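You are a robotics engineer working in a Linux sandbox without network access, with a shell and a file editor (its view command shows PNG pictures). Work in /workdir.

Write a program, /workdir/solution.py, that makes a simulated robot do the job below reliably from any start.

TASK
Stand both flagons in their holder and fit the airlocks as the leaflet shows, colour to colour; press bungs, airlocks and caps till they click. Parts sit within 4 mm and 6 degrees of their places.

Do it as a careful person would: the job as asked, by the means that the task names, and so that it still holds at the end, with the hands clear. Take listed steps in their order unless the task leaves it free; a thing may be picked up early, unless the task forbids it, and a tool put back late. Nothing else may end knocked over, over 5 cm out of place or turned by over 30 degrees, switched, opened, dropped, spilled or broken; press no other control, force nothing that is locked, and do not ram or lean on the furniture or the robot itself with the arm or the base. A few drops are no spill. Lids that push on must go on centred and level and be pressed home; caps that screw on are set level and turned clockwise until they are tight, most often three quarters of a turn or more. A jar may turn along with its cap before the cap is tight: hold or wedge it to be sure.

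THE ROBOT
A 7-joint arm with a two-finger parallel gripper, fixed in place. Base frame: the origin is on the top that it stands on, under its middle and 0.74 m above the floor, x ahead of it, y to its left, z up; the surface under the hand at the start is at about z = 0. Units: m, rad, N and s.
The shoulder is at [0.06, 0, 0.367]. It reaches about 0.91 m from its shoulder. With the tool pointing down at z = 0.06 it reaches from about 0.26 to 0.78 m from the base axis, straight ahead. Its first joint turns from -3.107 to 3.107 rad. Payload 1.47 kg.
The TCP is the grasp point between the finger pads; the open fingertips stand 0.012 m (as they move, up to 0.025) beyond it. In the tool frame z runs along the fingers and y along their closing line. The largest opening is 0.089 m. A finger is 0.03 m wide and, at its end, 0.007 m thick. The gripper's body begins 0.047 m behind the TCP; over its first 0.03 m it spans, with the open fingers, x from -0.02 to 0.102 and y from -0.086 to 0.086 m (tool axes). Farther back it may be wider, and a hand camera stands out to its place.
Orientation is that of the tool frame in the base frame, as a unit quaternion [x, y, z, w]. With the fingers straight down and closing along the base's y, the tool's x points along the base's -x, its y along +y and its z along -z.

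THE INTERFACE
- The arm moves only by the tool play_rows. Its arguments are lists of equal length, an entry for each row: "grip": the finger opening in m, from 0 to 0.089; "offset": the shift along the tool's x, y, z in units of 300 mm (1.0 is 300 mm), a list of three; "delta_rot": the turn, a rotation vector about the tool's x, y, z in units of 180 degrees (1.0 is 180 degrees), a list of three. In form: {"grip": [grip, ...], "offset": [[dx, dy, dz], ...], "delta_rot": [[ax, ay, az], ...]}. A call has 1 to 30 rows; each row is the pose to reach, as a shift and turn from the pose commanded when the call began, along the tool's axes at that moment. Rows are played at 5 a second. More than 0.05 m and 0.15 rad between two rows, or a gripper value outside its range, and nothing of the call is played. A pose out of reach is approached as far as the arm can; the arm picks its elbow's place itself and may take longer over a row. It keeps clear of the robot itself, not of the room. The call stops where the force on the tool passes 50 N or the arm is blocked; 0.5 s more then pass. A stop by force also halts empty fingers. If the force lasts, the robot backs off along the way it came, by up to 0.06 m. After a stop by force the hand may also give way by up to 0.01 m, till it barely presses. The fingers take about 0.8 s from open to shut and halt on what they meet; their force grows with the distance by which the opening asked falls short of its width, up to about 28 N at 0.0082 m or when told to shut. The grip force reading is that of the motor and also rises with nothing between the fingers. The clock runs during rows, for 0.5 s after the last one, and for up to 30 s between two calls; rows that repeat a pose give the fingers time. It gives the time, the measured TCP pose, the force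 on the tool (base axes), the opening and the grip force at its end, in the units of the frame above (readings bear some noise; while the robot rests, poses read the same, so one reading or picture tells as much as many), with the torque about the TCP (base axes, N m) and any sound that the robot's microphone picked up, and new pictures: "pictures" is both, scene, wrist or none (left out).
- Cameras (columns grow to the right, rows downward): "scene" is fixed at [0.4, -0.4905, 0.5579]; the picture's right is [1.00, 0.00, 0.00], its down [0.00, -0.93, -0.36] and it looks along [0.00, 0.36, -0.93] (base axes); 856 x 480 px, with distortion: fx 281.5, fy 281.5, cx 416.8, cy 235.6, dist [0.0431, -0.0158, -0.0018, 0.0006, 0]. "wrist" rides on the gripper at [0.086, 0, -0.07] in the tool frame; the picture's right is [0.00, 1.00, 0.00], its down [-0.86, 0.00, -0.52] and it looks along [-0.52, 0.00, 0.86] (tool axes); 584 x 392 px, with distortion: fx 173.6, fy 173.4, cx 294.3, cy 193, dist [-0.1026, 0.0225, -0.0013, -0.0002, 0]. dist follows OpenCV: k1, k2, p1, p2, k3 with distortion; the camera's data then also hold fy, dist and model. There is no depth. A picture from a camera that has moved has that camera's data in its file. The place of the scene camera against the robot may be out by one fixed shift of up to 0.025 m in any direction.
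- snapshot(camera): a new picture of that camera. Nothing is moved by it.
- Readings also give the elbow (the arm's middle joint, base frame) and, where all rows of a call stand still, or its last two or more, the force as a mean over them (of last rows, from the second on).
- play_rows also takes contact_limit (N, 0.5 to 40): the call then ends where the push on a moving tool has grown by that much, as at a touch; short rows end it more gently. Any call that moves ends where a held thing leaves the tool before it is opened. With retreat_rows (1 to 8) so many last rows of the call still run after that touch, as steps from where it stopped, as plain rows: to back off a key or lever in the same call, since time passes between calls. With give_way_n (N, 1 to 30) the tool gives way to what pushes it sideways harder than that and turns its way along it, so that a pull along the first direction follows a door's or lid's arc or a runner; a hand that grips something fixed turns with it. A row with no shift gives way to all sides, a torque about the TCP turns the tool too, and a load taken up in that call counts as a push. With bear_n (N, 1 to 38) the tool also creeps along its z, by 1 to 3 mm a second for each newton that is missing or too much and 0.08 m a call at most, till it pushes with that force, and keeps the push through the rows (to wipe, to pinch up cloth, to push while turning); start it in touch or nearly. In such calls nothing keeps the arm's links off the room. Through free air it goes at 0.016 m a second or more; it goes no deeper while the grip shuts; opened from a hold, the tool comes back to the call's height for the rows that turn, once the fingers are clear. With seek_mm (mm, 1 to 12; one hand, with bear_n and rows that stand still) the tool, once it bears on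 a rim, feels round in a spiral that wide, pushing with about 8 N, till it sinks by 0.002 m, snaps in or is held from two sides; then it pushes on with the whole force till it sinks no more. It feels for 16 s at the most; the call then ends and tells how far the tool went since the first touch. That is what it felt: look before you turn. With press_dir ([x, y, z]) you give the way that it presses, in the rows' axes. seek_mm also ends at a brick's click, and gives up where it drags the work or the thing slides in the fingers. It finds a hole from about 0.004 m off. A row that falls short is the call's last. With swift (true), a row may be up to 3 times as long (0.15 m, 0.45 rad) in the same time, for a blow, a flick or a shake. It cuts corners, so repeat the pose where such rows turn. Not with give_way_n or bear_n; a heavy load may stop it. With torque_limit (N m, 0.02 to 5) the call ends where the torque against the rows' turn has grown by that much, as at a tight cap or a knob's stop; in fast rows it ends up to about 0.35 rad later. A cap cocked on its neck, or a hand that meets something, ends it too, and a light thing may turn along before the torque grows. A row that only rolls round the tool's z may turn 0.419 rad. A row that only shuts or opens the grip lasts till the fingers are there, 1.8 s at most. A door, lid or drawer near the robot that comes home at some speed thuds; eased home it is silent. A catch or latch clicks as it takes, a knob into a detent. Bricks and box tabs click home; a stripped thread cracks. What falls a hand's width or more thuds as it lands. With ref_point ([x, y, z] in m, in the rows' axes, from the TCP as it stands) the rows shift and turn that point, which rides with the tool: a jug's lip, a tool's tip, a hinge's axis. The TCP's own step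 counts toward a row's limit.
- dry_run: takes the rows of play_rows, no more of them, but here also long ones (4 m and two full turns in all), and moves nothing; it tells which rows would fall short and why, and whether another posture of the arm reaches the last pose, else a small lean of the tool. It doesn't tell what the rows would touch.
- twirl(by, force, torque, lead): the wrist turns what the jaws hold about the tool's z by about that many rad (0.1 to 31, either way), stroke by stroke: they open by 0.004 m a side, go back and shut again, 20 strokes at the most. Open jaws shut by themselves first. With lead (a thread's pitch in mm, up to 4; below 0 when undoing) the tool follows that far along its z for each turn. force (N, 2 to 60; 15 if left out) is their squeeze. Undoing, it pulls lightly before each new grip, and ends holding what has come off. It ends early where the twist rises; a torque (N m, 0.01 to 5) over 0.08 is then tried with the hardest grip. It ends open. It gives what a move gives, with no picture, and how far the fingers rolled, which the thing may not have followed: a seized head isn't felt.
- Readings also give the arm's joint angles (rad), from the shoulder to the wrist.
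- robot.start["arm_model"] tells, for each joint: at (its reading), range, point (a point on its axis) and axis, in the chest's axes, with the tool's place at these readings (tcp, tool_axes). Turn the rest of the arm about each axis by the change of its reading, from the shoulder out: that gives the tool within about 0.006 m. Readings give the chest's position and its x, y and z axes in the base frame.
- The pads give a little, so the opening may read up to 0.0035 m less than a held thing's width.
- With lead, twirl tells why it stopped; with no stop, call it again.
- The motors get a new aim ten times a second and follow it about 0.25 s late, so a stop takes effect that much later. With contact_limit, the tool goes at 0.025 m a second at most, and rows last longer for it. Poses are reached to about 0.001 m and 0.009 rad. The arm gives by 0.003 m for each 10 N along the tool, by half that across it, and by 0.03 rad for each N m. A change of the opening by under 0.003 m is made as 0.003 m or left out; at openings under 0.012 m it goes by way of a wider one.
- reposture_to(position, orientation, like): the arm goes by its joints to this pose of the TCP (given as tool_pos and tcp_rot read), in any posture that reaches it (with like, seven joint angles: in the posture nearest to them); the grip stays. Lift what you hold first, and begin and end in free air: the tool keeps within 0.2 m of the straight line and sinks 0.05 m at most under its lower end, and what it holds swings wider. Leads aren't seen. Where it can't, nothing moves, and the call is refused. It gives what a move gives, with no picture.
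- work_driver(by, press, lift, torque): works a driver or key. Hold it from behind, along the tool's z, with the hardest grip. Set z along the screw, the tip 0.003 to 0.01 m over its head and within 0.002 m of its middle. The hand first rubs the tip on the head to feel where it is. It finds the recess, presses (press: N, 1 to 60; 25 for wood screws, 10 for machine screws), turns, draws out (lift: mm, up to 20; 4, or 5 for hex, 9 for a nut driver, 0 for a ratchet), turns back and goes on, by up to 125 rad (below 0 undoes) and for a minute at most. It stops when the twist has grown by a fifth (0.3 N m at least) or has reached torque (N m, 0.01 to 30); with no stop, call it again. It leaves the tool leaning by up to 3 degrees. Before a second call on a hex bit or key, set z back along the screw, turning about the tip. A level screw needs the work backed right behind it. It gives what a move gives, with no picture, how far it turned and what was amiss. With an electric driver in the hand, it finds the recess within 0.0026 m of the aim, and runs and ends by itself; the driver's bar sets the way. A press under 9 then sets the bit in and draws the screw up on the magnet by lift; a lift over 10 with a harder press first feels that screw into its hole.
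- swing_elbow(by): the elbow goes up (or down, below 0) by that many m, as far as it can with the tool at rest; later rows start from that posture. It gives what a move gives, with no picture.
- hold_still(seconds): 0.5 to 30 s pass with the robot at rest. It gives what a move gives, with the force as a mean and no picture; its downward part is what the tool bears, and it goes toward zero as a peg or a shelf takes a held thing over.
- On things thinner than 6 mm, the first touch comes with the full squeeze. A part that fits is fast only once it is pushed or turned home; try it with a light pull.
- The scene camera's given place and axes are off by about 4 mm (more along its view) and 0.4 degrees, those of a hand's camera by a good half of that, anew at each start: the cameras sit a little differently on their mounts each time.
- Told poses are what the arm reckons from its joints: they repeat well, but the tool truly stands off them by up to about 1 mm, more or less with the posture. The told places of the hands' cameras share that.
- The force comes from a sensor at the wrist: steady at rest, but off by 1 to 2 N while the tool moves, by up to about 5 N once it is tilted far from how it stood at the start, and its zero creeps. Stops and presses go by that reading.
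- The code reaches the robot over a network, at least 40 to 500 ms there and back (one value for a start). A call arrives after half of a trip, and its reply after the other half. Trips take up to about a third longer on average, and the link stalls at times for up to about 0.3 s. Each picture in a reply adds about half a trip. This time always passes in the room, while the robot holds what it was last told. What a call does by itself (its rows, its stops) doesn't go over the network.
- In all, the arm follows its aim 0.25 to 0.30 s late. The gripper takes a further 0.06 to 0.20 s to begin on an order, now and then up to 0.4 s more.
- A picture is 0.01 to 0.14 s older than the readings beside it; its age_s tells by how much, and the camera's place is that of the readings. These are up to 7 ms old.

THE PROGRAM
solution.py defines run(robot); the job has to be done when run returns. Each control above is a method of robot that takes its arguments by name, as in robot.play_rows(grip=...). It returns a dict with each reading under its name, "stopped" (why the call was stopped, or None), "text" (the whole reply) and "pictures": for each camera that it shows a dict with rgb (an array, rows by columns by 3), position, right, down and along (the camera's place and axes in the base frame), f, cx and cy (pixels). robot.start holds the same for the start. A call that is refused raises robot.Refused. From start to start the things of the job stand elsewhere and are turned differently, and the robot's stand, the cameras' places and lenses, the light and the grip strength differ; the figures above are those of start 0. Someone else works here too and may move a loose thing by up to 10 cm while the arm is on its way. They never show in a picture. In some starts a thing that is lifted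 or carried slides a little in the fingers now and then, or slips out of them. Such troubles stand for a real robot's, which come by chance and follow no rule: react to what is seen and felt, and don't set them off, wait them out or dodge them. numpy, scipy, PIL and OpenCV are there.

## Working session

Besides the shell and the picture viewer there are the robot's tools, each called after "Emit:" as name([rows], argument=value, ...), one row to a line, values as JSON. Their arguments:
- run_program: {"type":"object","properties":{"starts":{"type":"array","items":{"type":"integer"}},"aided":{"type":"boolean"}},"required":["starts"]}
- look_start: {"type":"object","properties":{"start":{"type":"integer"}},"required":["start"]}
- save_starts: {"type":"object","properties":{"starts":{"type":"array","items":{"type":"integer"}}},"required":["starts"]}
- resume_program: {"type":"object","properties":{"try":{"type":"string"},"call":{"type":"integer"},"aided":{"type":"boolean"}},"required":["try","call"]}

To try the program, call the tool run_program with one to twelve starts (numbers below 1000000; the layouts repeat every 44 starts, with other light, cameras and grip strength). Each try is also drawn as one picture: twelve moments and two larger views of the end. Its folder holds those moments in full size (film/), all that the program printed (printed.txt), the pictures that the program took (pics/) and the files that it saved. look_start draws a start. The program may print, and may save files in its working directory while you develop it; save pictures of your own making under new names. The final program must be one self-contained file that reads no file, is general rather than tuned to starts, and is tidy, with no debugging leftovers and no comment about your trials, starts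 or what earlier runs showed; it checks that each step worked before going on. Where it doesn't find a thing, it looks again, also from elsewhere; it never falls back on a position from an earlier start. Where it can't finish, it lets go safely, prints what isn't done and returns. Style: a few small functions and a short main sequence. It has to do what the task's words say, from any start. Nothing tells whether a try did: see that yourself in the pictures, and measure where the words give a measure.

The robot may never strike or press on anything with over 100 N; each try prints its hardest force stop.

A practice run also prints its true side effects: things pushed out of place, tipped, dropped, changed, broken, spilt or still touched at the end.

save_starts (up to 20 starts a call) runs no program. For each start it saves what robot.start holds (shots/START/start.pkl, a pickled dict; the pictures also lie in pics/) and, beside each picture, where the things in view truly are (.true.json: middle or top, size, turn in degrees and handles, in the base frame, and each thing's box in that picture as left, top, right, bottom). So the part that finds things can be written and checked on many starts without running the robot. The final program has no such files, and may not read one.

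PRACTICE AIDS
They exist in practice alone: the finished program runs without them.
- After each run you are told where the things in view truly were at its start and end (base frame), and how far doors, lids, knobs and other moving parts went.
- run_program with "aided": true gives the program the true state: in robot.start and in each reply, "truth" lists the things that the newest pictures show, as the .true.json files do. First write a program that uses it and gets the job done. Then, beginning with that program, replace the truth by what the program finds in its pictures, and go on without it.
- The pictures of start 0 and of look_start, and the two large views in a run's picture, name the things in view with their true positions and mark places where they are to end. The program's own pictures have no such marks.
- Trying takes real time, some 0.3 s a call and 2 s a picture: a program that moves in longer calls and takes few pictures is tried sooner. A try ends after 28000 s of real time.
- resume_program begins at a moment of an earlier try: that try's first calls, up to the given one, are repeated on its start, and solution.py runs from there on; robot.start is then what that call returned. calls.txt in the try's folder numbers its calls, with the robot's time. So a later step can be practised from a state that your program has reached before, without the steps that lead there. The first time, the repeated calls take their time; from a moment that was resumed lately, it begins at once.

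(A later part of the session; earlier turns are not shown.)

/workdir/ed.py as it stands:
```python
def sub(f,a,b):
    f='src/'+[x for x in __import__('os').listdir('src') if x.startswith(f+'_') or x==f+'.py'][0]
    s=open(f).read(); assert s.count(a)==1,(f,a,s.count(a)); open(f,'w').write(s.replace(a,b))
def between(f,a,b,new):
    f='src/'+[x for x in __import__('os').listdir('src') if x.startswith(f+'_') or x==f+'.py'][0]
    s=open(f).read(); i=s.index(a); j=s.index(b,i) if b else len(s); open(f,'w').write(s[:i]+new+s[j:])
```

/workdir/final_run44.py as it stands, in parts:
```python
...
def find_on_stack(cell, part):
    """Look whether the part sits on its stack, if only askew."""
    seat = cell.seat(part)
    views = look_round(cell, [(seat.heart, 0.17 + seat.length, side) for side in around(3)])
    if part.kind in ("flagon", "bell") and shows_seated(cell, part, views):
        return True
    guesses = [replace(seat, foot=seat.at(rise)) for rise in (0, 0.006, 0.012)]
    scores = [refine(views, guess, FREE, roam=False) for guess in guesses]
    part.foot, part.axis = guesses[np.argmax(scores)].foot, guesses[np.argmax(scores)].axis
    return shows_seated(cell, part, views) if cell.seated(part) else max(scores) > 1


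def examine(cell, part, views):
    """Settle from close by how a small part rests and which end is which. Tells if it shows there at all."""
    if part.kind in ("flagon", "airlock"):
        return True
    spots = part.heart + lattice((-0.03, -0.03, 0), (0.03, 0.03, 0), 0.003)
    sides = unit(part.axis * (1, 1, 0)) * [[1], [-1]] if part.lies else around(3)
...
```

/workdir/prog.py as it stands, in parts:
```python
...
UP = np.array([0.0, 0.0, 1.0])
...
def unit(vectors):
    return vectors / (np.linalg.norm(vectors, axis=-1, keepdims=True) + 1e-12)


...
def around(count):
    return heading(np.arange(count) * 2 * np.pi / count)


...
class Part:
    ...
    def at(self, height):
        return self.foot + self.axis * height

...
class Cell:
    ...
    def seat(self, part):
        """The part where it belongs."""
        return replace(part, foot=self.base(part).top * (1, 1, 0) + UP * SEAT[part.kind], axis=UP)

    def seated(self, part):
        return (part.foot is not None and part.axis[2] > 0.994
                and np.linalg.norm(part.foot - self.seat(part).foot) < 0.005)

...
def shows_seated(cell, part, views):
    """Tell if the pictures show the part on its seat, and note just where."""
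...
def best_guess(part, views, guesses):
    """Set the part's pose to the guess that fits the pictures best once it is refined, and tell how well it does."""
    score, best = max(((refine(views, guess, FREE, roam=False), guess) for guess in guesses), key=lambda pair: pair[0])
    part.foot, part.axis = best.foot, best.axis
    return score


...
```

```bash
cd /workdir && cat src/f_find.py
```

```text
# ---------------------------------------------------------------- finding things

LEANING = turn([-0.45, 0, 0])
EVERYWHERE = (-0.7, 0.55), (-0.36, 0.4), 0.006


def leaflet_box(foot, rotation, half_width):
    return Box(foot + rotation @ LEANING @ (0, 0.05, 0.1), rotation @ LEANING, (half_width, 0.05, 0.205))


def ring_pair(view):
    """The yellow and the red ring, if the picture shows them at the right distance from each other."""
    spots = lattice((-0.4, -0.8, 0), (0.9, 0.8, 0), 0.005)
    found = [candidates([view], Part("ring", colour), spots, [(UP, BOARD)]) for colour in COLOURS]
    pairs = [(min(likeness([view], ring) for ring in pair), pair) for pair in product(*found)
             if abs(np.linalg.norm(pair[0].foot - pair[1].foot) - RING_SPACING) < 0.012]
    score, pair = max(pairs, key=lambda entry: entry[0], default=(0, None))
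    return pair if score > 0.62 else None


def find_holder(cell):
    """Rise clear of everything and find the holder: if need be from higher, turned round, or by the fixed camera."""
    arm, fixed = cell.arm, cell.arm.robot.start["pictures"]["scene"]
    for height, twist in ((0.38, 0), (0.48, 0), (0.56, 1.5), (0.56, 1.5)):
        arm.shift(UP * max(height - arm.position[2], 0), 0.04, turn(UP * twist * np.sign(arm.joints[6])))
        if pair := ring_pair(cell.look()) or height > 0.4 and ring_pair(View(fixed, table_hue(fixed), np.zeros(6))):
            return cell.set_holder(*pair)
    raise Trouble("the holder is not in sight")


def look_round(cell, sights):
    """Pictures from as many of these sights (target, distance, side) as the arm can get to."""
    views = []
    for sight in sights:
        with suppress(Trouble):
            views.append(cell.look_at(*sight))
    if len(views) < 2:
        raise Trouble("the arm cannot look round")
    return views


def overview(cell):
    along, back = cell.frame.T[:2]
    return look_round(cell, [(cell.centre + along * shift, distance, side) for shift, distance, side in (
        (0.22, 0.4, back), (0.22, 0.36, -back), (0, 0.3, -back), (-0.22, 0.36, -back),
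        (0, 0.36, -along), (-0.22, 0.4, back), (0, 0.3, back), (0, 0.36, along))])


def balance(cell, views):
    """Take the table's colour from the stretch round the holder, and judge the pictures by that."""
    readings = [view.read("hue", cell.spots((-0.3, 0.3), (-0.15, 0.18), 0.01)) for view in views]
    cell.table = np.median(np.vstack([values[seen] for values, seen in readings]), 0)
    for view in views:
        view.maps = material_maps(view.rgb, cell.table)


def calibrate(cell, views):
    """Find how the camera sits on its mount, and just where the rings are."""
    rings = list(cell.rings.values())
    for ring in rings:
        polish(views, ring, STANDING)
    if align(views, rings, STANDING, calibrate=True) < 0.3:
        raise Trouble("the rings do not show clearly")
    cell.set_holder(*rings)


def find_leaflets(cell, views):
    """Put the leaflets that are seen in the place of the wide margin kept from them so far."""
    def border(margin):
        return np.vstack([lattice((-0.2, 0, margin), (0.2, 0, margin), 0.04),
                          lattice((margin - 0.21, 0, 0.02), (0.21 - margin, 0, 0.14), 1)]) @ LEANING.T

    spots = cell.spots((-0.85, 0.5), (0.12, 0.34), 0.005)
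    spots = spots[showing(views, "white", spots + 0.008 * UP) - showing(views, "white", spots - 0.012 * UP) > 0.4]
    angles = np.arctan2(cell.frame[1, 0], cell.frame[0, 0]) + np.linspace(-0.24, 0.24, 17)
    for name in ("leaflet", "next leaflet"):
        score, foot, rotation = best_pose(views, [("white", True, border(0.007)), ("white", False, border(-0.007))],
                                          spots, angles)
        if score > 0.7:
            cell.furniture[name] = leaflet_box(foot, rotation, 0.215)
            spots = spots[np.linalg.norm(spots - foot, axis=1) > 0.42]


def find_clutter(cell, views):
    """Note the wooden block, and whatever else lies pale on the table and is no part."""
    spots = cell.spots((-0.6, 0.5), (-0.3, 0.25), 0.005)
    views = [view.without([part.hoops() for part in cell.done]) for view in views]
    holes = np.array([[-0.038, 0, 0], [0.038, 0, 0]])
    top = lattice((-0.058, -0.016, 0), (0.058, 0.016, 0), 0.04)
    tops = spots[cell.furniture["board"].distance(spots) > 0.01] + 0.034 * UP
    tops = tops[showing(views, "wood", tops) > 0.35]
    score, middle, rotation = best_pose(views, [("dark", True, holes), ("wood", True, top),
                                                ("wood", False, top * (1.4, 2.2, 1))], tops, np.arange(0, np.pi, 0.04))
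    if score > 0.6:
        cell.furniture["block"] = Box(middle * (1, 1, 0), rotation, (0.066, 0.023, 0.034))
    pale = spots[showing(views, "bright", spots + 0.012 * UP) > 0.5] + 0.012 * UP
    for part in cell.others(None):
        pale = pale[part.distance(pale) > 0.018]
    cell.furniture["clutter"] = Clutter(pale)


def stances(kind):
    """Groups of ways in which such a part may rest, each as axis and floor. The usual ones come first."""
    lying = [(axis, floor) for axis in around(16) for floor in (0, 0.014, 0.03)]
    if kind == "airlock":
        return [lying + [(UP, 0.013)], [(UP, 0), (-UP, 0), (-UP, BOARD)]]
    on_end = [[(axis, floor) for floor in (0, BOARD, 0.034)] for axis in (UP, -UP)]
    slopes = {"bung": [0.46], "cap": [2.5]}.get(kind, [])
    askew = [(unit(side + UP * slope), 0) for side in around(12) for slope in slopes]
    return [[(UP, 0)], lying, *on_end] + [askew] * bool(askew)


def lookalike(cell, part, hearts):
    """For each point: whether something like the part showed there while the part itself was elsewhere."""
    if part.kind == "flagon" or not part.handled:
        return np.zeros(len(hearts), bool)
    return showing(cell.backdrop, shade(HEART[part.kind][1], part.colour), hearts) > 0.5


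def locate(cell, part, views, spots, thorough=False, enough=1):
    """Set the part's pose to the best one that the pictures show over these spots, and tell if there is one."""
    others, best, spots = cell.others(part), enough, spots[np.linalg.norm(spots, axis=1) < REACH]
    solids = [*cell.rings.values(), *(box for name, box in cell.furniture.items() if name not in ("block", "clutter"))]
    views = [view.without([other.hoops() for other in others]) for view in views]

    def possible(hearts, floor=0):
        """Clear of solid things, and, for a small part, off the table only by the holder and the block."""
        borne = floor == 0 or part.kind == "airlock" or np.linalg.norm(hearts - cell.centre, axis=-1) < 0.19
        return borne & ~lookalike(cell, part, hearts) & np.all([solid.distance(hearts) > 0.002 for solid in solids], 0)

    def vacant(guess):
        return possible(guess.heart[None])[0] and all(np.linalg.norm(other.heart - guess.heart) > 0.02
                                                      and other.distance(guess.heart) > 0.004 for other in others)

    for rank, group in enumerate(stances(part.kind)):
        for count, guess in enumerate(filter(vacant, candidates(views, part, spots, group, 10, possible))):
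            if count > 2 and best > 1:
                break
            score = refine(views, guess) * (0.9 if rank else 1)
            if score > best and vacant(guess) and all(other.distance(guess.hoops()).min() > -0.006 for other in others):
                best, part.foot = score, guess.foot
                part.axis = guess.axis if abs(guess.axis[2]) < 0.995 else UP * np.sign(guess.axis[2])
        if best > 1 and not thorough:
            break
    return best > enough


def take_stock(cell, views):
    """Find the loose parts that aren't where they were, the big ones first."""
    loose = sorted(set(cell.parts) - set(cell.done), key=lambda part: (-len(BANDS[part.kind]), part.kind, part.colour))
    for part in loose:
        if part.foot is not None and likeness(views, part) < 0.6:
            part.foot = None
    for part in loose:
        if part.foot is None:
            locate(cell, part, views, cell.spots(*EVERYWHERE), thorough=cell.setbacks > 0)


def survey(cell):
    find_holder(cell)
    views = overview(cell)
    balance(cell, views)
    calibrate(cell, views)
    find_leaflets(cell, views)
    take_stock(cell, views)
    find_clutter(cell, views)
    cell.backdrop = [view.without([part.hoops() for part in cell.others(None)]) for view in views]


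def shows_seated(cell, part, views):
    """Tell if the pictures show the part on its seat, and note just where."""
    seen = replace(cell.seat(part), kind="neck" if part.kind == "flagon" else part.kind)
    if part.kind == "bell":
        view = steepest(views, seen)
        cup_rim = np.median(lightness(view, seen, 0.034, 0.0155))
        shows = np.percentile(lightness(view, seen, seen.length, (0.0035, 0.0065)), 20) > cup_rim - 0.03
    else:
        shows = align(views, [seen], STANDING) > 0.25
    part.foot, part.axis = seen.foot, UP
    return shows and cell.seated(part)


def best_guess(part, views, guesses):
    """Set the part's pose to the guess that fits the pictures best once it is refined, and tell how well it does."""
    score, best = max(((refine(views, guess, FREE, roam=False), guess) for guess in guesses), key=lambda pair: pair[0])
    part.foot, part.axis = best.foot, best.axis
    return score


def lies_across(cell, part, views):
    """Tell if the part lies across the mouth that it belongs in, and note just how."""
    middle = cell.seat(part).foot * (1, 1, 0) + UP * (MOUTH[part.kind] + 0.008)
    beyond = [view.without([cell.base(part).hoops()]) for view in views]
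    axes = unit(np.vstack([around(12), around(12) + 0.45 * UP]))
    best_guess(part, views + beyond, [replace(part, foot=middle - axis * 0.012, axis=axis) for axis in axes])
    return refine(beyond, replace(part), FREE, roam=False) > 1 and examine(cell, part, views)


def find_on_stack(cell, part):
    """Look whether the part sits on its stack, if only askew."""
    seat = cell.seat(part)
    views = look_round(cell, [(seat.heart, 0.17 + seat.length, side) for side in around(3)])
    if part.kind == "bell" and lies_across(cell, part, views):
        return True
    if part.kind in ("flagon", "bell") and shows_seated(cell, part, views):
        return True
    upright = [replace(seat, foot=seat.at(rise)) for rise in (0, 0.006, 0.012)]
    askew = [replace(seat, foot=seat.at(0.008) - side * 0.004, axis=unit(UP + side / 2)) for side in around(6)]
    score = best_guess(part, views, upright + askew * (part.kind in ("bung", "cap")))
    return shows_seated(cell, part, views) if cell.seated(part) else score > 1


def examine(cell, part, views):
    """Settle from close by how a small part rests and which end is which. Tells if it shows there at all."""
    if part.kind in ("flagon", "airlock"):
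        return True
    spots = part.heart + lattice((-0.03, -0.03, 0), (0.03, 0.03, 0), 0.003)
    sides = unit(part.axis * (1, 1, 0)) * [[1], [-1]] if part.lies else around(3)
    try:
        close = look_round(cell, [(part.heart, 0.14 + part.length, side, 0.6) for side in sides])
    except Trouble:
        return True
    found = part.heart[2] > SEAT["bung"] or locate(cell, part, views + close, spots, thorough=True)
    if part.kind in ("bell", "cap") and hollowness(close, part) > hollowness(close, part.reversed()):
        part.foot, part.axis = part.top, -part.axis
    return found


def find_near(cell, part, place):
    """Look for the part round this place, and tell if it is there."""
    part.foot = None
    views = look_round(cell, [(place * (1, 1, 0), 0.3, side) for side in around(3)])
    spots = place + lattice((-0.18, -0.18, 0), (0.18, 0.18, 0), 0.005)
    if not (locate(cell, part, views, spots, thorough=True) and examine(cell, part, views)):
        part.foot = None
    return part.foot is not None


def follow_lead(cell, part, views):
    """Go and look at whatever faintly resembles the part and has not been looked at lately."""
    spots = cell.spots(*EVERYWHERE)
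    for place in cell.leads[-3:]:
        spots = spots[np.linalg.norm(spots - place, axis=1) > 0.08]
    if locate(cell, part, views, spots, thorough=True, enough=0.4):
        cell.leads.append(part.heart)
        find_near(cell, part, part.heart)


def search(cell, part):
    """Look for the part on its stack or round where it was last, and else all over the table.

    The whole table is also looked over after many setbacks, and where a flagon fell and may have scattered things."""
    last, due = None if part.foot is None else part.heart, part is cell.parts[len(cell.done)]
    if due and (last is None or np.linalg.norm((last - cell.seat(part).heart)[:2]) < 0.1) and find_on_stack(cell, part):
        return
    part.foot = None
    found = last is not None and cell.setbacks not in (3, 6) and find_near(cell, part, last)
    if found and not (part.kind == "flagon" and part.lies):
        return
    views = overview(cell)
    take_stock(cell, views)
    if part.foot is None:
        follow_lead(cell, part, views)
    else:
        examine(cell, part, views)
    if part.foot is None:
        raise Trouble(f"the {part} is not in sight")
    find_clutter(cell, views)
```

```bash
cd /workdir && cat src/g_hand.py src/z_main.py
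```

```text
# ---------------------------------------------------------------- taking and putting

# Where the pads may sit on each part: from height, to height, and the width there. The spare holds only move it.
HOLDS = {"flagon": [(0.108, 0.135, 0.040)], "bung": [(0.016, 0.027, 0.037)], "cap": [(0.002, 0.011, 0.041)],
         "airlock": [(0.040, 0.074, 0.034), (0.054, 0.074, 0.034)], "bell": [(0.020, 0.032, 0.022)]}
SPARE_HOLDS = {"bell": [(0.006, 0.026, 0.022)], "airlock": [(-0.004, 0.031, 0.014), (0.025, 0.074, 0.034)]}
BELLY = 0.035, 0.085, 0.072
HOVER = 0.09


@dataclass
class Grip:
    """A way to hold a part: where, how far the hand leans off its axis, which way round, and how wide it opens."""
    low: float
    width: float
    lean: float
    inset: float
    flip: int
    play: float
    manner: str = "from the top"

    def poses(self, part, sides):
        """Tool positions and rotations for a hand that comes from each of these sides."""
        sides = unit(sides - np.outer(sides @ part.axis, part.axis))
        if self.manner == "by both ends":
            middle = part.at(self.low) + np.cross(part.axis, sides) * self.inset
            return (middle + sides * (fingertip(self.width) - 0.006),
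                    tool_frames(-sides, np.tile(self.flip * part.axis, (len(sides), 1))))
        if self.manner == "from the foot":
            part = part.reversed()
        pointing = -part.axis * np.cos(self.lean) - sides * np.sin(self.lean)
        edge = sides * np.cos(self.lean) - part.axis * np.sin(self.lean)
        tips = part.at(self.low) - sides * self.inset - edge * 0.015
        return tips - pointing * fingertip(self.width), tool_frames(pointing, self.flip * np.cross(part.axis, sides))

    def load(self, part, side):
        """The part in the tool frame, once it is held."""
        position, rotation = (item[0] for item in self.poses(part, side[None]))
        return part.moved(-position @ rotation, rotation.T)


def grip_leans(part, goal):
    """How far the hand may lean off the part's axis in order to bring it to the goal, the best angles first."""
    if part.stands:
        return np.radians((52, 45, 60, 75, 90) if goal.lies else (0, 15, 30, 45, 60, 75))
    if not part.lies:
        return np.radians((128, 135, 120) * goal.lies)
    if goal.lies:
        return np.radians((90, 75, 105, 60, 120, 45, 135))
    return np.radians((60, 75, 90) if part.kind == "flagon" else (60, 45, 75, 90))


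def grips(part, goal):
    """The grips that suit both the part's pose and its goal, each with a cost."""
    holds = HOLDS[part.kind] + SPARE_HOLDS.get(part.kind, []) * goal.lies
    if part.kind == "flagon" and part.lies:
        holds = [BELLY]
    if part.kind == "airlock" and part.lies and goal.lies:
        for flip, inset in product((1, -1), (0, 0.006, -0.006)):
            grip = Grip(part.length / 2, part.length, 0, inset, flip, WIDE - part.length, "by both ends")
            yield 5 + 2 * bool(inset), grip
    for (rank, (low, high, width)), (order, lean) in product(enumerate(holds), enumerate(grip_leans(part, goal))):
        if low < 0 and not (part.lies and order == 0):
            continue
        manner = "from the foot" if lean > 1.6 else "from the top"
        if lean > 1.6:
            low, high, lean = max(part.length - high, 0.002), part.length - low, np.pi - lean
        inset = 0.015 * (lean * 4 / np.pi - 1)
        if part.lies or goal.lies:
            inset = min(inset, width / 2 - 0.003 - 0.03 * np.cos(lean))
        if low + max(-inset, 0) * np.tan(lean) < high - 0.003:
            for flip, play in product((1, -1) if lean else (1,), (0.022, 0.010)):
                grip = Grip(low, width, lean, inset, flip, min(play, WIDE - width), manner)
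                yield rank + order + 2 * (play < 0.02), grip


def placings(load, goal):
    """Tool positions and rotations that bring the load to the goal, from every side that suits the goal."""
    first = swing(load.axis, goal.axis + 1e-9)
    if goal.lies:
        rotations = np.stack([basis(goal.axis, UP).T @ basis(load.axis, -UP)])
    else:
        rotations = turn(np.outer(np.arange(24) * np.pi / 12, goal.axis)) @ first
    return goal.foot - rotations @ load.foot, rotations


def rate_placings(cell, load, goals, gaps, **options):
    return cell.rate(*joined(placings(load, goal) for goal in goals), gaps, **options)


def choose_grip(cell, part, goals, gone=(), extra=()):
    """The best grip for taking the part to one of the goals, the sides it may come from, and postures over them."""
    rolls = np.array([0, 0.2, -0.2, 0.4, -0.4, 0.6, -0.6, 0.85, -0.85])
    sides = unit(UP + np.outer(rolls, np.cross(UP, part.axis))) if part.lies else around(48)
    best, least = None, np.inf
    for bias, grip in sorted(grips(part, goals[0]), key=lambda entry: entry[0]):
        if bias + 1 >= least:
            break
        gaps = [grip.width, grip.width + grip.play]
        joints, cost = cell.rate(*grip.poses(part, sides), gaps, (0, 0.03, HOVER), ignore=[part, *gone], extra=extra)
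        cost += 5 * abs(rolls) if part.lies else 0
        if bias + cost.min() < least:
            placing = rate_placings(cell, grip.load(part, sides[0]), goals, gaps[:1], heights=(0, 0.05),
                                    ignore=[part, *gone, *cell.stack(part.colour)])[1]
            if (total := bias + cost.min() + placing.min()) < least:
                best, least = (grip, sides, joints, cost), total
    return best


def close_in(cell, part, grip, side):
    """Come down on the part in stages, checking each time where it is."""
    arm, leeway = cell.arm, LYING if part.lies else STANDING
    for height in (0.035, 0):
        others = [other.hoops() for other in cell.others(part) if other.top[2] > part.heart[2] + 0.04]
        views, guesses = [cell.look().without(others)], [replace(part), replace(part)]
        scores = [refine(views, guess, leeway, roam) for guess, roam in zip(guesses, (False, True))]
        moves = np.linalg.norm([guess.heart - part.heart for guess in guesses], axis=1)
        seen, score, move = max(zip(guesses, scores, moves), key=lambda entry: entry[1] - 40 * entry[2])
        if move > (0.012 if score > 1 else 0.003 if score > 0.35 else -1):
            raise Trouble(f"the {part} is not where it was")
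        part.foot, part.axis = seen.foot, seen.axis
        position, rotation = (item[0] for item in grip.poses(part, side[None]))
        way = position + away(rotation) * height - arm.position
        if arm.shift(way, 0.005, rotation @ arm.rotation.T, contact_limit=6):
            cell.touches += 1
            raise Trouble(f"the fingers met something by the {part}")


def pick(cell, part, goals):
    """Take the part in a grip that lets it be put at one of the goals."""
    arm, choice, cell.target = cell.arm, choose_grip(cell, part, goals), part
    if not choice:
        raise Trouble(f"there is no room to take the {part}")
    grip, sides, joints, cost = choice
    arm.grip(grip.width + grip.play)
    side = sides[cell.travel(joints, cost)]
    close_in(cell, part, grip, side)
    arm.grip(0)
    if not -0.007 < arm.gap - grip.width < 0.003:
        arm.grip(grip.width + grip.play)
        raise Trouble(f"the fingers did not close on the {part}")
    cell.held, part.foot, part.handled, arm.clicked = grip.load(part, side), None, True, False
    if stopped := arm.shift(away(arm.rotation) * 0.05, 0.01):
        raise Trouble(f"the {part} did not come up ({stopped})")


def load_pose(cell):
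    return cell.held.moved(cell.arm.position, cell.arm.rotation)


def sight_mouth(cell, view):
    """Correct by sight the place of what the load goes into."""
    base = cell.base(cell.held)
    seen, views = replace(base), [view.without([load_pose(cell).hoops()])]
    if (cell.held.kind != "airlock" and align(views, [seen], STANDING) > 0.25
            and np.linalg.norm(seen.foot - base.foot) < 0.004):
        base.foot = seen.foot


def sight_load(cell, view):
    """Check by sight whether the part has slid down in the fingers."""
    arm, load = cell.arm, load_pose(cell)
    guesses = [replace(load, foot=load.foot - UP * slide) for slide in (0, 0.005, 0.01)]
    shares = [align([view], [guess], (FIXED, FIXED, 0.005, FIXED, FIXED, FIXED)) for guess in guesses]
    if max(shares) > 0.25:
        seen = guesses[np.argmax(shares + np.array([0.08, 0, 0]))]
        cell.held = seen.moved(-arm.position @ arm.rotation, arm.rotation.T)


def bring(cell, foot, axis, **options):
    """Move the load's foot to this point, and turn it onto this axis."""
    arm, load = cell.arm, load_pose(cell)
    rotation = swing(load.axis, axis)
    return arm.shift(foot - rotation @ (load.foot - arm.position) - arm.position, 0.004, rotation, **options)


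def release(cell):
    """Let go of the part where it is, and draw the hand up clear of it."""
    arm, part, load = cell.arm, cell.target, load_pose(cell)
    arm.grip(arm.gap + 0.004)
    arm.grip(arm.opening + 0.010)
    part.foot, part.axis, cell.held = load.foot, load.axis, None
    lowest = (arm.position + np.vstack(finger_blocks(arm.gap)) @ arm.rotation.T)[:, 2].min()
    arm.shift(UP * max(load.hoops()[:, 2].max() + 0.015 - lowest, 0.05), 0.01)


def awkwardness(cell, part, spots):
    """A cost for each spot, which is low on a bare stretch of table within easy reach."""
    spots = spots * (1, 1, 0)
    room = np.min([thing.distance(spots + 0.015 * UP) for thing in cell.things(part)]
                  + [np.linalg.norm(spots - ring.foot, axis=1) - 0.08 for ring in cell.rings.values()], 0)
    return (10 * ramp(room, 0.11, 0) + 15 * ramp(abs(np.linalg.norm(spots, axis=1) - 0.48), 0.12, 0.39)
            + cell.setbacks * cell.luck.random(len(spots)))


def free_places(cell, part, near):
    """Groups of poses for the part on the handiest spot near this point: standing if it can, and lying."""
    spots = cell.spots((-0.4, 0.4), (-0.18, 0.16), 0.02)
    spot = spots[np.argmin(awkwardness(cell, part, spots) + 3 * np.linalg.norm(spots - near, axis=1))]
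    return [[replace(part, foot=spot - axis * (1, 1, 0) * part.length / 2 + UP * resting(part.kind, axis), axis=axis)
             for axis in axes] for axes in [[UP]] * (part.kind != "airlock") + [around(12)]]


def put_down(cell):
    """Set the held part down on a bare stretch of table, turned so that it can be taken from there to its seat."""
    arm, part, choices = cell.arm, cell.target, []
    for goals in free_places(cell, part, arm.position):
        joints, cost = rate_placings(cell, cell.held, goals, [arm.gap + 0.014], heights=(0.008, 0.06))
        if np.isfinite(cost).any():
            choices.append((joints, cost + [5 * goal.lies + 30 * (not choose_grip(cell, goal, [cell.seat(part)]))
                                            for goal in goals]))
    if not choices:
        raise Trouble(f"there is no room to put the {part} down")
    cell.travel(*joined(choices))
    arm.shift(-UP * 0.07, 0.002, contact_limit=3)
    release(cell)


def let_in(cell, part):
    """Lower the load into its mouth. Where it catches on the rim, lean on it lightly, then feel for the way in."""
    arm, inside = cell.arm, INSIDE[part.kind]
    depth = HOLDS["bell"][0][0] if part.kind == "bell" else MOUTH[part.kind] - SEAT[part.kind] + 0.001
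    arm.shift(-UP * (depth + 0.004), 0.0005, contact_limit=3 if part.kind == "flagon" else 2)
    for feeling in () if part.kind == "bell" else ({}, {"seek_mm": 2}, {"seek_mm": 6}):
        if load_pose(cell).foot[2] > inside and arm.gap > EMPTY:
            arm.stay(10, bear_n=3, press_dir=(-UP @ arm.rotation).tolist(), **feeling)
    if load_pose(cell).foot[2] > inside:
        raise Trouble(f"the {part} did not go in")


def insert(cell, part):
    """Carry the held part over its mouth, line it up by sight, and let it in."""
    arm, rise = cell.arm, MOUTH[part.kind] - SEAT[part.kind]
    cell.travel(*rate_placings(cell, cell.held, [cell.seat(part)], [arm.gap + 0.014], heights=(0, rise + 0.035),
                               ignore=cell.stack(part.colour)))
    view = cell.look()
    if arm.gap < EMPTY:
        raise Trouble(f"the {part} slipped out of the fingers")
    sight_load(cell, view)
    sight_mouth(cell, view)
    if bring(cell, cell.seat(part).at(rise + 0.004), UP, contact_limit=5):
        raise Trouble(f"the {part} met something on its way in")
    let_in(cell, part)
    release(cell)


def inspect(cell, part):
    """Check by sight that the part is on its seat. A bell only shows from above."""
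    view = cell.look()
    if part.kind == "bell" and unit(view.camera()[0] - part.top)[2] < 0.55:
        view = cell.look_at(part.top, 0.2, -cell.frame[:, 1])
    if not shows_seated(cell, part, [view]):
        raise Trouble(f"the {part} does not sit in its place")


def poise(cell, point, gap, leans, way=0 * UP, **options):
    """Hover so that the fingertips can come down on the point and go on this way. Returns the TCP's offset from it."""
    touches = [Grip(0, gap, lean, -0.015 * (not lean), flip, 0) for lean, flip in product(leans, (1, -1))]
    positions, rotations = joined(touch.poses(Part("spot", "", point, UP), around(24)) for touch in touches)
    cost = 9 * (rotations[:, 2, 2] > -0.999)
    for share in (1, 0.5, 0) if way.any() else (0,):
        joints, more = cell.rate(positions + share * way, rotations, [gap, cell.arm.gap], (0, 0.04), **options)
        cost = cost + more
    return positions[cell.travel(joints, cost)] - point


def ways_out(cell, part):
    """Short free ways along the table on which the part does not roll, the best ones first."""
    sides = around(32)[abs(around(32) @ part.axis) > 0.7] if part.lies else around(16)
    ways = np.vstack([sides * length for length in (0.03, 0.06, 0.1)])
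    swept = part.hoops() + ways[:, None, None] * np.linspace(0.2, 1, 9)[:, None, None]
    ways = ways[np.min([thing.distance(swept).min((1, 2)) for thing in cell.things(part)], 0) > -0.004]
    cost = awkwardness(cell, part, part.heart + ways) - 10 * abs(unit(ways) @ part.axis)
    ways, goals = ways[cost.argsort()[:6]], free_places(cell, part, part.heart)[0]
    return sorted(ways, key=lambda way: not choose_grip(cell, replace(part, foot=part.foot + way), goals, [part]))


def nudge(cell, part):
    """Push a part that no grip suits into the open with the shut fingertips: from behind, or else by its top."""
    arm, hoops, cell.target = cell.arm, part.hoops(), part
    crown = np.r_[part.heart[:2], hoops[:, 2].max() - 0.002]
    upper = hoops[hoops[:, 2] > crown[2] - 0.006] - crown
    arm.grip(0)
    for behind, way in product((1, 0), [] if part.kind == "flagon" and part.stands else ways_out(cell, part)):
        point = crown + behind * (unit(way) * ((upper @ unit(way)).min() - 0.018) - 0.006 * UP)
        way = way + behind * 0.008 * unit(way)
        with suppress(Trouble):
            aim = point + poise(cell, point, 0, (0, 0.4, 0.8), way, ignore=[part])
            arm.shift(aim - arm.position, 0.002, contact_limit=8)
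            arm.shift(way, 0.004, contact_limit=12)
            part.foot = part.foot + (arm.position - aim) * (1, 1, 0)
            return arm.shift(UP * 0.05, 0.01)
    raise Trouble(f"there is no room to take the {part}")


def press(cell, part):
    """Push on the part's top with the fingertips till it clicks, holding the hand against the arm's outward give."""
    arm, gap = cell.arm, 0.022
    offset = poise(cell, cell.seat(part).top, gap, (0, 0.3), ignore=cell.stack(part.colour) + [part])
    inspect(cell, part)
    arm.grip(gap)
    aim = part.top + offset
    arm.shift(aim + UP * 0.006 - arm.position, 0.008, contact_limit=6)
    arm.stay(2)
    rest, asked = arm.force[2], np.zeros(3)
    for _ in range(40):
        push = arm.force[2] - rest
        if arm.clicked or push > 46 or arm.position[2] < aim[2] - 0.005:
            break
        down = UP + 0.3 * unit(aim * (1, 1, 0)) * (push > 2)
        step = 0.7 * (aim - arm.position) * (1, 1, 0) - down * (0.0025 if push < 35 else 0.0015)
        asked = np.zeros(3) if arm.shift(step, 0.001) else asked + step
    arm.shift(-asked, 0.002)
    arm.shift(UP * 0.04, 0.01)
    if not arm.clicked:
        raise Trouble(f"the {part} did not click")


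# ---------------------------------------------------------------- the job

def set_aside(cell, part):
    """Move the part, or first a neighbour that hems it in, to a bare stretch of table."""
    near = [other for other in cell.others(part) if other not in cell.done and other.distance(part.heart) < 0.12]
    near.sort(key=lambda other: other.distance(part.heart))
    own = free_places(cell, part, part.heart)
    for count, mover in enumerate([part, *near]):
        if any(choose_grip(cell, part, goals, near[:count]) for goals in own):
            for goals in free_places(cell, mover, mover.heart):
                if choose_grip(cell, mover, goals):
                    pick(cell, mover, goals)
                    put_down(cell)
                    return search(cell, mover)
    nudge(cell, part)
    search(cell, part)


def make_room(cell, part):
    """Move the part aside if it is in the flagons' way, or could not be taken once they stand."""
    towers = [replace(ring, kind="tower") for ring in cell.rings.values()]
    if part.foot is None:
        search(cell, part)
    for _ in range(3):
        if (np.linalg.norm(part.heart - cell.centre) > 0.25
                or choose_grip(cell, part, [cell.seat(part)], cell.parts[:cell.parts.index(part)], towers)):
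            return
        set_aside(cell, part)


def fetch(cell, part):
    """Take the part in a grip that lets it be fitted, moving it or its neighbours first if need be."""
    if part.foot is None:
        search(cell, part)
    for _ in range(3):
        if choose_grip(cell, part, [cell.seat(part)]):
            break
        set_aside(cell, part)
    pick(cell, part, [cell.seat(part)])


def fit(cell, part):
    cell.target = part
    if not cell.seated(part):
        fetch(cell, part)
        insert(cell, part)
    if part.kind in ("bung", "airlock", "cap") and not cell.arm.clicked:
        press(cell, part)
    inspect(cell, part)
    cell.done.append(part)


def let_go(cell):
    """Empty the hand gently, and draw it up."""
    arm = cell.arm
    arm.shift(away(arm.rotation) * 0.05, 0.01)
    if cell.held and arm.gap > EMPTY:
        put_down(cell)
    elif cell.held:
        release(cell)


def persist(cell, step, *parts):
    """Carry out the step. After a setback, let go, find the part in question, and try again."""
    cell.touches = 0
    for cell.setbacks in range(8):
        try:
            if cell.setbacks:
                let_go(cell)
                if cell.target not in [None, *cell.done]:
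                    search(cell, cell.target)
            return step(cell, *parts)
        except (Trouble, cell.arm.robot.Refused) as trouble:
            print(f"Setback: {trouble}.")
    raise Trouble("too many setbacks")


def run(robot):
    cell = Cell(robot)
    try:
        persist(cell, survey)
        for part in cell.parts[2:]:
            persist(cell, make_room, part)
        for part in cell.parts:
            persist(cell, fit, part)
        print("Both flagons stand in the holder with their airlocks fitted.")
    except Trouble as trouble:
        print(f"Stopped after {trouble}. Not done:", ", ".join(map(str, cell.parts[len(cell.done):])))
    with suppress(Trouble, robot.Refused):
        let_go(cell)
```

```bash
cd /workdir && cat src/e_cell.py; cat t37.py t36.py
```

```text
# ---------------------------------------------------------------- the workplace

STAND = [Box(np.array([-0.0075, 0.055, 0.08]), np.eye(3), (0.15, 0.18, 0.022)),
         Box(np.array([0.0, 0.0, 0.03]), np.eye(3), (0.13, 0.11, 0.03)), Post(np.array([-0.11, 0.18]), 0.033)]
COLUMN = Box(np.array([0.06, 0.0, 0.25]), np.eye(3), (0.07, 0.07, 0.2))
# Height of each part's foot when it is home, safely inside, and at the mouth that it enters. In the leaflet's order.
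SEAT = {"flagon": BOARD, "bung": 0.133, "airlock": 0.140, "bell": 0.180, "cap": 0.206}
INSIDE = {"flagon": 0.021, "bung": 0.1395, "airlock": 0.1495, "bell": 0.200, "cap": 0.2105}
MOUTH = {"flagon": 0.031, "bung": 0.147, "airlock": 0.160, "bell": 0.214, "cap": 0.214}


class Cell:
    """What is known of the things on the table, and moves that keep clear of them."""

    def __init__(self, robot):
        self.arm, self.mount = Arm(robot), np.zeros(6)
        self.table = table_hue(robot.start["pictures"]["wrist"])
        self.parts = [Part(kind, colour) for kind in SEAT for colour in COLOURS]
        self.rings, self.furniture, self.done, self.leads, self.backdrop = {}, {}, [], [], []
        self.centre = self.frame = self.target = self.held = None
        self.luck, self.setbacks, self.touches = np.random.default_rng(0), 0, 0

    def spots(self, along, back, step):
        """A grid on the table between bounds counted from the holder: towards the red ring, and towards the leaflet."""
        return self.centre + lattice(*np.c_[np.transpose([along, back]), (0, 0)], step) @ self.frame.T

    def others(self, part):
        return [other for other in self.parts if other is not part and other.foot is not None]

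    def things(self, part):
        """All that is in the way of the part."""
        return [*STAND, *self.furniture.values(), *self.rings.values(), *self.others(part)]

    def stack(self, colour):
        return [self.rings[colour]] + [part for part in self.done if part.colour == colour]

    def base(self, part):
        """What the part goes into, of what has been put together so far."""
        return [below for below in self.stack(part.colour) if below.kind not in ("bell", part.kind)][-1]

    def seat(self, part):
        """The part where it belongs."""
        return replace(part, foot=self.base(part).top * (1, 1, 0) + UP * SEAT[part.kind], axis=UP)

    def seated(self, part):
        return (part.foot is not None and part.axis[2] > 0.994
                and np.linalg.norm(part.foot - self.seat(part).foot) < 0.005)

    def look(self):
        arm = self.arm
        arm.stay(pictures="wrist")
        picture = dict(arm.reply["pictures"]["wrist"], position=arm.position + arm.rotation @ CAMERA)
        view = View(picture, self.table, self.mount)
        view.cover[int(view.picture["cy"]) + 100:] = 1
        if "block" in self.furniture:
            view = view.without([self.furniture["block"].top()], under=0.03)
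        return view.without([arm.position + block @ arm.rotation.T for block in finger_blocks(arm.gap)])

    def clearance(self, joints, gaps, load=None, ignore=(), extra=(), skim=False):
        """For each posture: the least room left round the arm, the hand and a load given in the tool frame.

        With skim, the fingers and the load only have to stay above the table."""
        position, rotation, places, _ = self.arm.forward(joints)
        near = np.vstack([block for gap in gaps for block in finger_blocks(gap)] + ([load.hoops()] if load else []))
        flange, shares = position - 0.2 * rotation[:, :, 2], np.linspace(0, 1, 5)[:, None]
        links = [first[:, None] + shares * (second - first)[:, None]
                 for first, second in pairwise([flange, places[:, 6], places[:, 4], places[:, 3]])]
        points = np.concatenate([position[:, None] + np.vstack([near, HAND]) @ rotation.transpose(0, 2, 1), *links], 1)
        girth = np.tile(np.r_[np.zeros(len(near)), np.full(len(HAND), 0.012), np.full(15, 0.07)], (len(joints), 1))
        room = points[..., 2] - girth
        if skim:
            room[:, :len(near)] = np.sign(room[:, :len(near)] - 0.0005)
        for thing in [*self.things(None), *extra]:
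            if thing not in ignore:
                close = np.linalg.norm(points - thing.heart, axis=2) < 0.15 + girth if isinstance(thing, Part) else ...
                room[close] = np.minimum(room[close], thing.distance(points[close]) - girth[close])
        return np.minimum(room.min(1), (COLUMN.distance(points) - girth)[:, :-10].min(1))

    def rate(self, positions, rotations, gaps, heights=(0,), **options):
        """A cost for each pose and those at these heights over it, which grows near obstacles and the joints' limits.

        More room is asked for once the fingers have touched something. Returns the last joint angles, and the costs."""
        arm, worst = self.arm, np.zeros(len(positions))
        for height in heights:
            joints, slack = arm.inverse(positions + away(rotations) * height, rotations)
            room, alive = np.zeros(len(joints)), (slack > 0) & np.isfinite(worst)
            if alive.any():
                room[alive] = self.clearance(joints[alive], gaps, skim=True, **options)
            cost = 12 * ramp(room, 0.025, 0) ** 3 + 4 * ramp(slack, 0.6, -0.1) ** 2
            worst = np.maximum(worst, np.where(room > 0.001 + 0.002 * self.touches, cost, np.inf))
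        variety = 0.8 * self.setbacks * self.luck.random(len(worst))
        return joints, worst + 0.2 * abs(joints - arm.joints).max(1) + variety

    def waypoints(self, goal):
        """The present posture, the goal, and clear ones to pass through: over those two, or high with the hand down."""
        arm, ends = self.arm, np.array([self.arm.joints, goal])
        end, rise, out = combinations((0, 1), (0.05, 0.12, 0.2, 0.3), (0, 0.08, -0.08))
        positions, rotations = arm.forward(ends[end])[:2]
        raised, slack = arm.inverse(positions + np.outer(rise, UP) + unit(positions * (1, 1, 0)) * out[:, None],
                                    rotations, ends[end])
        high = [(first, 0.2, 0, elbow, 0, np.pi - 0.2 - elbow, last)
                for first, elbow, last in product(np.linspace(*ends[:, 0], 3), (1.8, 1.3), ends[:, 6])]
        between = np.vstack([raised[slack > 0], high])
        return np.vstack([ends, between[self.clearance(between, [arm.gap], self.held) > 0.015]])

    def risk(self, first, second):
        """A cost for going straight between two postures, which grows near obstacles and where a flagon is tilted."""
        span = np.linalg.norm((second - first) * LEVERS)
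        travelled = np.linspace(0, span, int(span / 0.012) + 3)
        line = first + np.outer(travelled / (span + 1e-9), second - first)
        room, ups = self.clearance(line, [self.arm.gap], self.held), self.arm.forward(line)[1][:, 2]
        if room.min() < min(0.004, room[0], room[-1]) - 0.002 or ups[:, 2].max() > max(0.1, *ups[[0, -1], 2]) + 0.05:
            return np.inf
        wanted = np.minimum(np.minimum(room[0] + 0.2 * travelled, room[-1] + 0.2 * (span - travelled)), 0.03)
        spills = self.held and self.held.kind == "flagon"
        tilts = np.arccos(np.clip(ups @ self.held.axis, -1, 1)) if spills else np.zeros(2)
        excess = np.maximum([(wanted - room).max(), 0.03 - room[-1], tilts.max() - tilts[[0, -1]].max() - 0.15], 0)
        return excess @ (80, 10, 4)

    def route(self, goal):
        """Postures on the cheapest way from here to the goal, in short steps, or none if there is no way."""
        nodes, checked = self.waypoints(goal), set()
        costs = np.linalg.norm((nodes[:, None] - nodes) * LEVERS, axis=2) + 0.1
        while True:
            following, path = dijkstra(costs, indices=1, return_predecessors=True)[1], [0]
            while path[-1] not in (1, -9999):
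                path.append(following[path[-1]])
            if path[-1] != 1:
                return []
            if checked >= set(pairwise(path)):
                break
            for first, second in set(pairwise(path)) - checked:
                costs[second, first] += self.risk(nodes[first], nodes[second])
                checked.add((first, second))
        return [step for first, second in pairwise(nodes[path])
                for step in np.linspace(first, second, int(np.max(abs(second - first) / STRIDES)) + 2)[1:]]

    def travel(self, joints, cost):
        """Go to the cheapest of these postures that the arm can get to, and tell which one that is."""
        for index in np.argsort(cost)[:min(6, np.isfinite(cost).sum())]:
            if (way := self.route(joints[index])) and all(self.arm.reposture(step) for step in way):
                return index
        raise Trouble("there is no clear way for the arm")

    def look_at(self, target, distance, side, lean=0.0):
        """Take a picture of the target, from about this distance and side, and with about this lean of the hand."""
        sides, leans, stretches = combinations(around(16), (0, 0.3, -0.25, 0.6), (1, 1.3))
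        across = np.cross(-UP, sides)
        rotations = tool_frames(np.tile(-UP, (len(sides), 1)), across) @ turn(np.outer(-leans, (0, 1, 0)))
        positions = target - rotations @ CAMERA - rotations @ SIGHT * distance * stretches[:, None]
        joints, cost = self.rate(positions, rotations, [self.arm.gap], load=self.held)
        self.travel(joints, cost + 2 * (1 - sides @ side) + (2 + 8 * lean) * abs(leans - lean) + 4 * (stretches - 1))
        return self.look()

    def set_holder(self, yellow, red):
        self.rings = {"yellow": yellow, "red": red}
        self.centre, along = (yellow.foot + red.foot) / 2 * (1, 1, 0), unit(red.foot - yellow.foot)
        self.frame = np.column_stack([along, np.cross(UP, along), UP])
        self.furniture.update(board=Box(self.centre, self.frame, (0.122, 0.05, BOARD)),
                              wall=Box(self.centre + 0.94 * self.frame[:, 1], self.frame, (2, 0.5, 2)),
                              leaflet=leaflet_box(self.centre + 0.19 * self.frame[:, 1], self.frame, 0.9))


"on-stack recognition over all logged find_on_stack looks"
from logs import *
import sys,re
for f in sorted(glob.glob('runs/0[34]*/log.pkl')):
    run=int(f[5:8]); s=int(f.split('start')[1].split('/')[0])
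    if run<int(sys.argv[1]) or run==46: continue
    if '!!' not in open(f[:-7]+'trace.txt').read(): continue
    L=load(run,s); I=[i for i,d in enumerate(L) if d['tag'][-1]=='find_on_stack']
    while I:
        G=[I.pop(0)]
        while I and I[0]==G[-1]+1 and len(G)<3: G.append(I.pop(0))
        d=L[G[0]]; P=[Part(**p) for p in d['parts']]; part=P[len(d['done'])]
        if part.kind not in sys.argv[2:]: continue
        cell=Cell.__new__(Cell); cell.rings=dict(zip(COLOURS,rings_of(d))); cell.done=[P[k] for k in d['done']]
        seat=cell.seat(part); V=[view(L[i]) for i in G]; prog.look_round=lambda *a:V; prog.examine=lambda *a:True
        X=[x for i in G for x in L[i]['truth'] or [] if x['name'].endswith(part.kind) and np.linalg.norm(x['centre']-seat.heart)<.05]
        r=find_on_stack(cell,part)
        print(run,s,G[0],part,'truth',X and (X[0]['centre'][2],X[0]['tilt']),'->',r,*(['seated' if cell.seated(part) else 'askew',round(np.degrees(np.arccos(part.axis[2]))),X and ((part.at(LEN[part.kind]/2)-X[0]['centre'])*1e3).round(1)] if r else []),flush=True)
from logs import *
import re
R={}
for f in sorted(glob.glob('runs/0[34]*/trace.txt')):
    run=int(f[5:8]); s=int(f.split('start')[1].split('/')[0])
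    if run<40 or run in (46,47): continue
    T=open(f).read().splitlines(); B=None
    for i,l in enumerate(T):
        m=re.match(r'search (\w+) (bell|cap|bung) ok \[(.*?)\] \[(.*?)\] (?:err \[(.*?)\])?',l)
        if not m: continue
        foot=np.array(m[3].split(),float)/1e3
        if foot[2]>.1: continue
        if B is None:
            L=load(run,s); I=[i for i,d in enumerate(L) if d['tag'][-1]=='overview'][:8]; d=L[I[-1]+1]
            P=[Part(**p) for p in d['parts'] if p['foot'] is not None]
            B=[view(L[i],d['mount']).without([p.hoops() for p in P]) for i in I]
        err=np.linalg.norm(np.array(m[5].split(),float)) if m[5] else -1
        p=Part(m[2],m[1],foot,unit(np.array(m[4].split(),float)))
        mat=shade(HEART[p.kind][1],p.colour)
        R.setdefault((m[2],'true' if 0<=err<10 else 'FALSE' if err>0 else '?'),[]).append((round(likeness(B,p),2),round(showing(B,mat,p.heart[None])[0],2))+((((p.heart-d['centre'])@d['frame']*1e3).round().tolist(),) if err>=10 else ()))
for k in sorted(R): print(k,sorted(R[k])[::-1][:14])
```

```bash
cd /workdir && python3 - <<'E'
from ed import *
between('f','    upright = [replace(seat, foot=seat.at(rise))','def examine','''    guesses = [replace(seat, foot=seat.at(rise)) for rise in (0, 0.006, 0.012)]
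    score = best_guess(part, views, guesses)
    if cell.seated(part):
        return shows_seated(cell, part, views)
    if part.kind in ("bung", "cap"):
        askew = [replace(seat, foot=seat.at(0.008) - side * 0.004, axis=unit(UP + side / 2)) for side in around(6)]
        score = best_guess(part, views, guesses + askew)
    return score > 1


''')
E
cat src/[a-z]_*.py > prog.py; timeout 560 python3 t37.py 48 bung cap bell
```

```text
48 105589 32 yellow bung truth (0.148, 0) -> True seated 0 [ 0.9 -0.8 -1.5]
48 105589 39 red bung truth (0.148, 0) -> True seated 0 [ 0.6  0.3 -1.5]
48 105589 56 yellow bell truth (0.196, 0) -> True seated 0 [-2.6 -1.2  0. ]
48 105589 76 red bell truth [] -> False
48 105589 103 red bell truth [] -> False
48 105589 147 red bell truth [] -> False
48 338897 19 yellow bung truth (0.148, 0) -> True seated 0 [ 0.7  0.5 -1.5]
48 338897 26 red bung truth (0.148, 0) -> True seated 0 [ 0.7  0.9 -1.5]
48 338897 73 yellow bell truth (0.196, 0) -> True seated 0 [ 2.2 -1.   0. ]
48 338897 79 red bell truth (0.196, 0) -> True seated 0 [-1.7 -0.4  0. ]
48 338897 85 yellow cap truth [] -> False
48 338897 135 red cap truth [] -> False
48 456236 19 yellow bung truth (0.155, 29) -> True askew 28 [0.6 0.7 2.5]
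48 456236 33 yellow bung truth (0.155, 29) -> True askew 29 [0.5 0.9 1.9]
48 456236 57 red bung truth (0.148, 0) -> True seated 0 [ 0.8  0.1 -1.5]
48 701228 24 yellow bung truth (0.148, 0) -> True seated 0 [-0.1 -0.6 -1.5]
48 701228 31 red bung truth [] -> False
48 701228 72 yellow bell truth (0.196, 0) -> True seated 0 [4.4 3.  0. ]
48 701228 78 red bell truth (0.196, 0) -> True seated 0 [ 0.2 -0.5  0. ]
48 701228 84 yellow cap truth [] -> False
48 701228 115 red cap truth [] -> False
48 72497 19 yellow bung truth (0.148, 0) -> True seated 0 [ 1.1  0.5 -1.5]
48 72497 26 red bung truth (0.148, 0) -> True seated 0 [ 0.   0.2 -1.5]
48 72497 76 red bell truth (0.196, 0) -> True seated 0 [ 1.  -0.4  0. ]
48 72497 83 yellow cap truth [] -> False
48 72497 137 red cap truth [] -> False
48 793037 24 yellow bung truth (0.156, 31) -> True askew 28 [ 0.7 -1.   0.3]
48 793037 34 red bung truth (0.156, 30) -> True askew 26 [-0.6 -0.6 -0.1]
48 793037 59 yellow bell truth [] -> False
48 793037 96 red bell truth (0.196, 0) -> True seated 0 [3.2 1.2 0. ]
48 793037 102 yellow cap truth [] -> False
48 793037 143 red cap truth (0.216, 22) -> True askew 27 [-0.3 -0.6  1.7]
48 838385 19 yellow bung truth (0.154, 25) -> True askew 22 [ 1.5 -0.8  0.7]
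48 838385 29 red bung truth (0.156, 31) -> True askew 28 [-0.  -1.   0.3]
48 838385 87 yellow bell truth [] -> False
48 838385 119 yellow bell truth [] -> False
48 964888 19 yellow bung truth (0.148, 0) -> True seated 0 [ 1.9 -0.5 -1.5]
48 964888 26 red bung truth (0.148, 0) -> True seated 0 [ 1.1  0.3 -1.5]
48 964888 101 red bell truth (0.196, 0) -> True seated 0 [-1.7  0.9  0. ]
48 964888 107 yellow cap truth [] -> False
```

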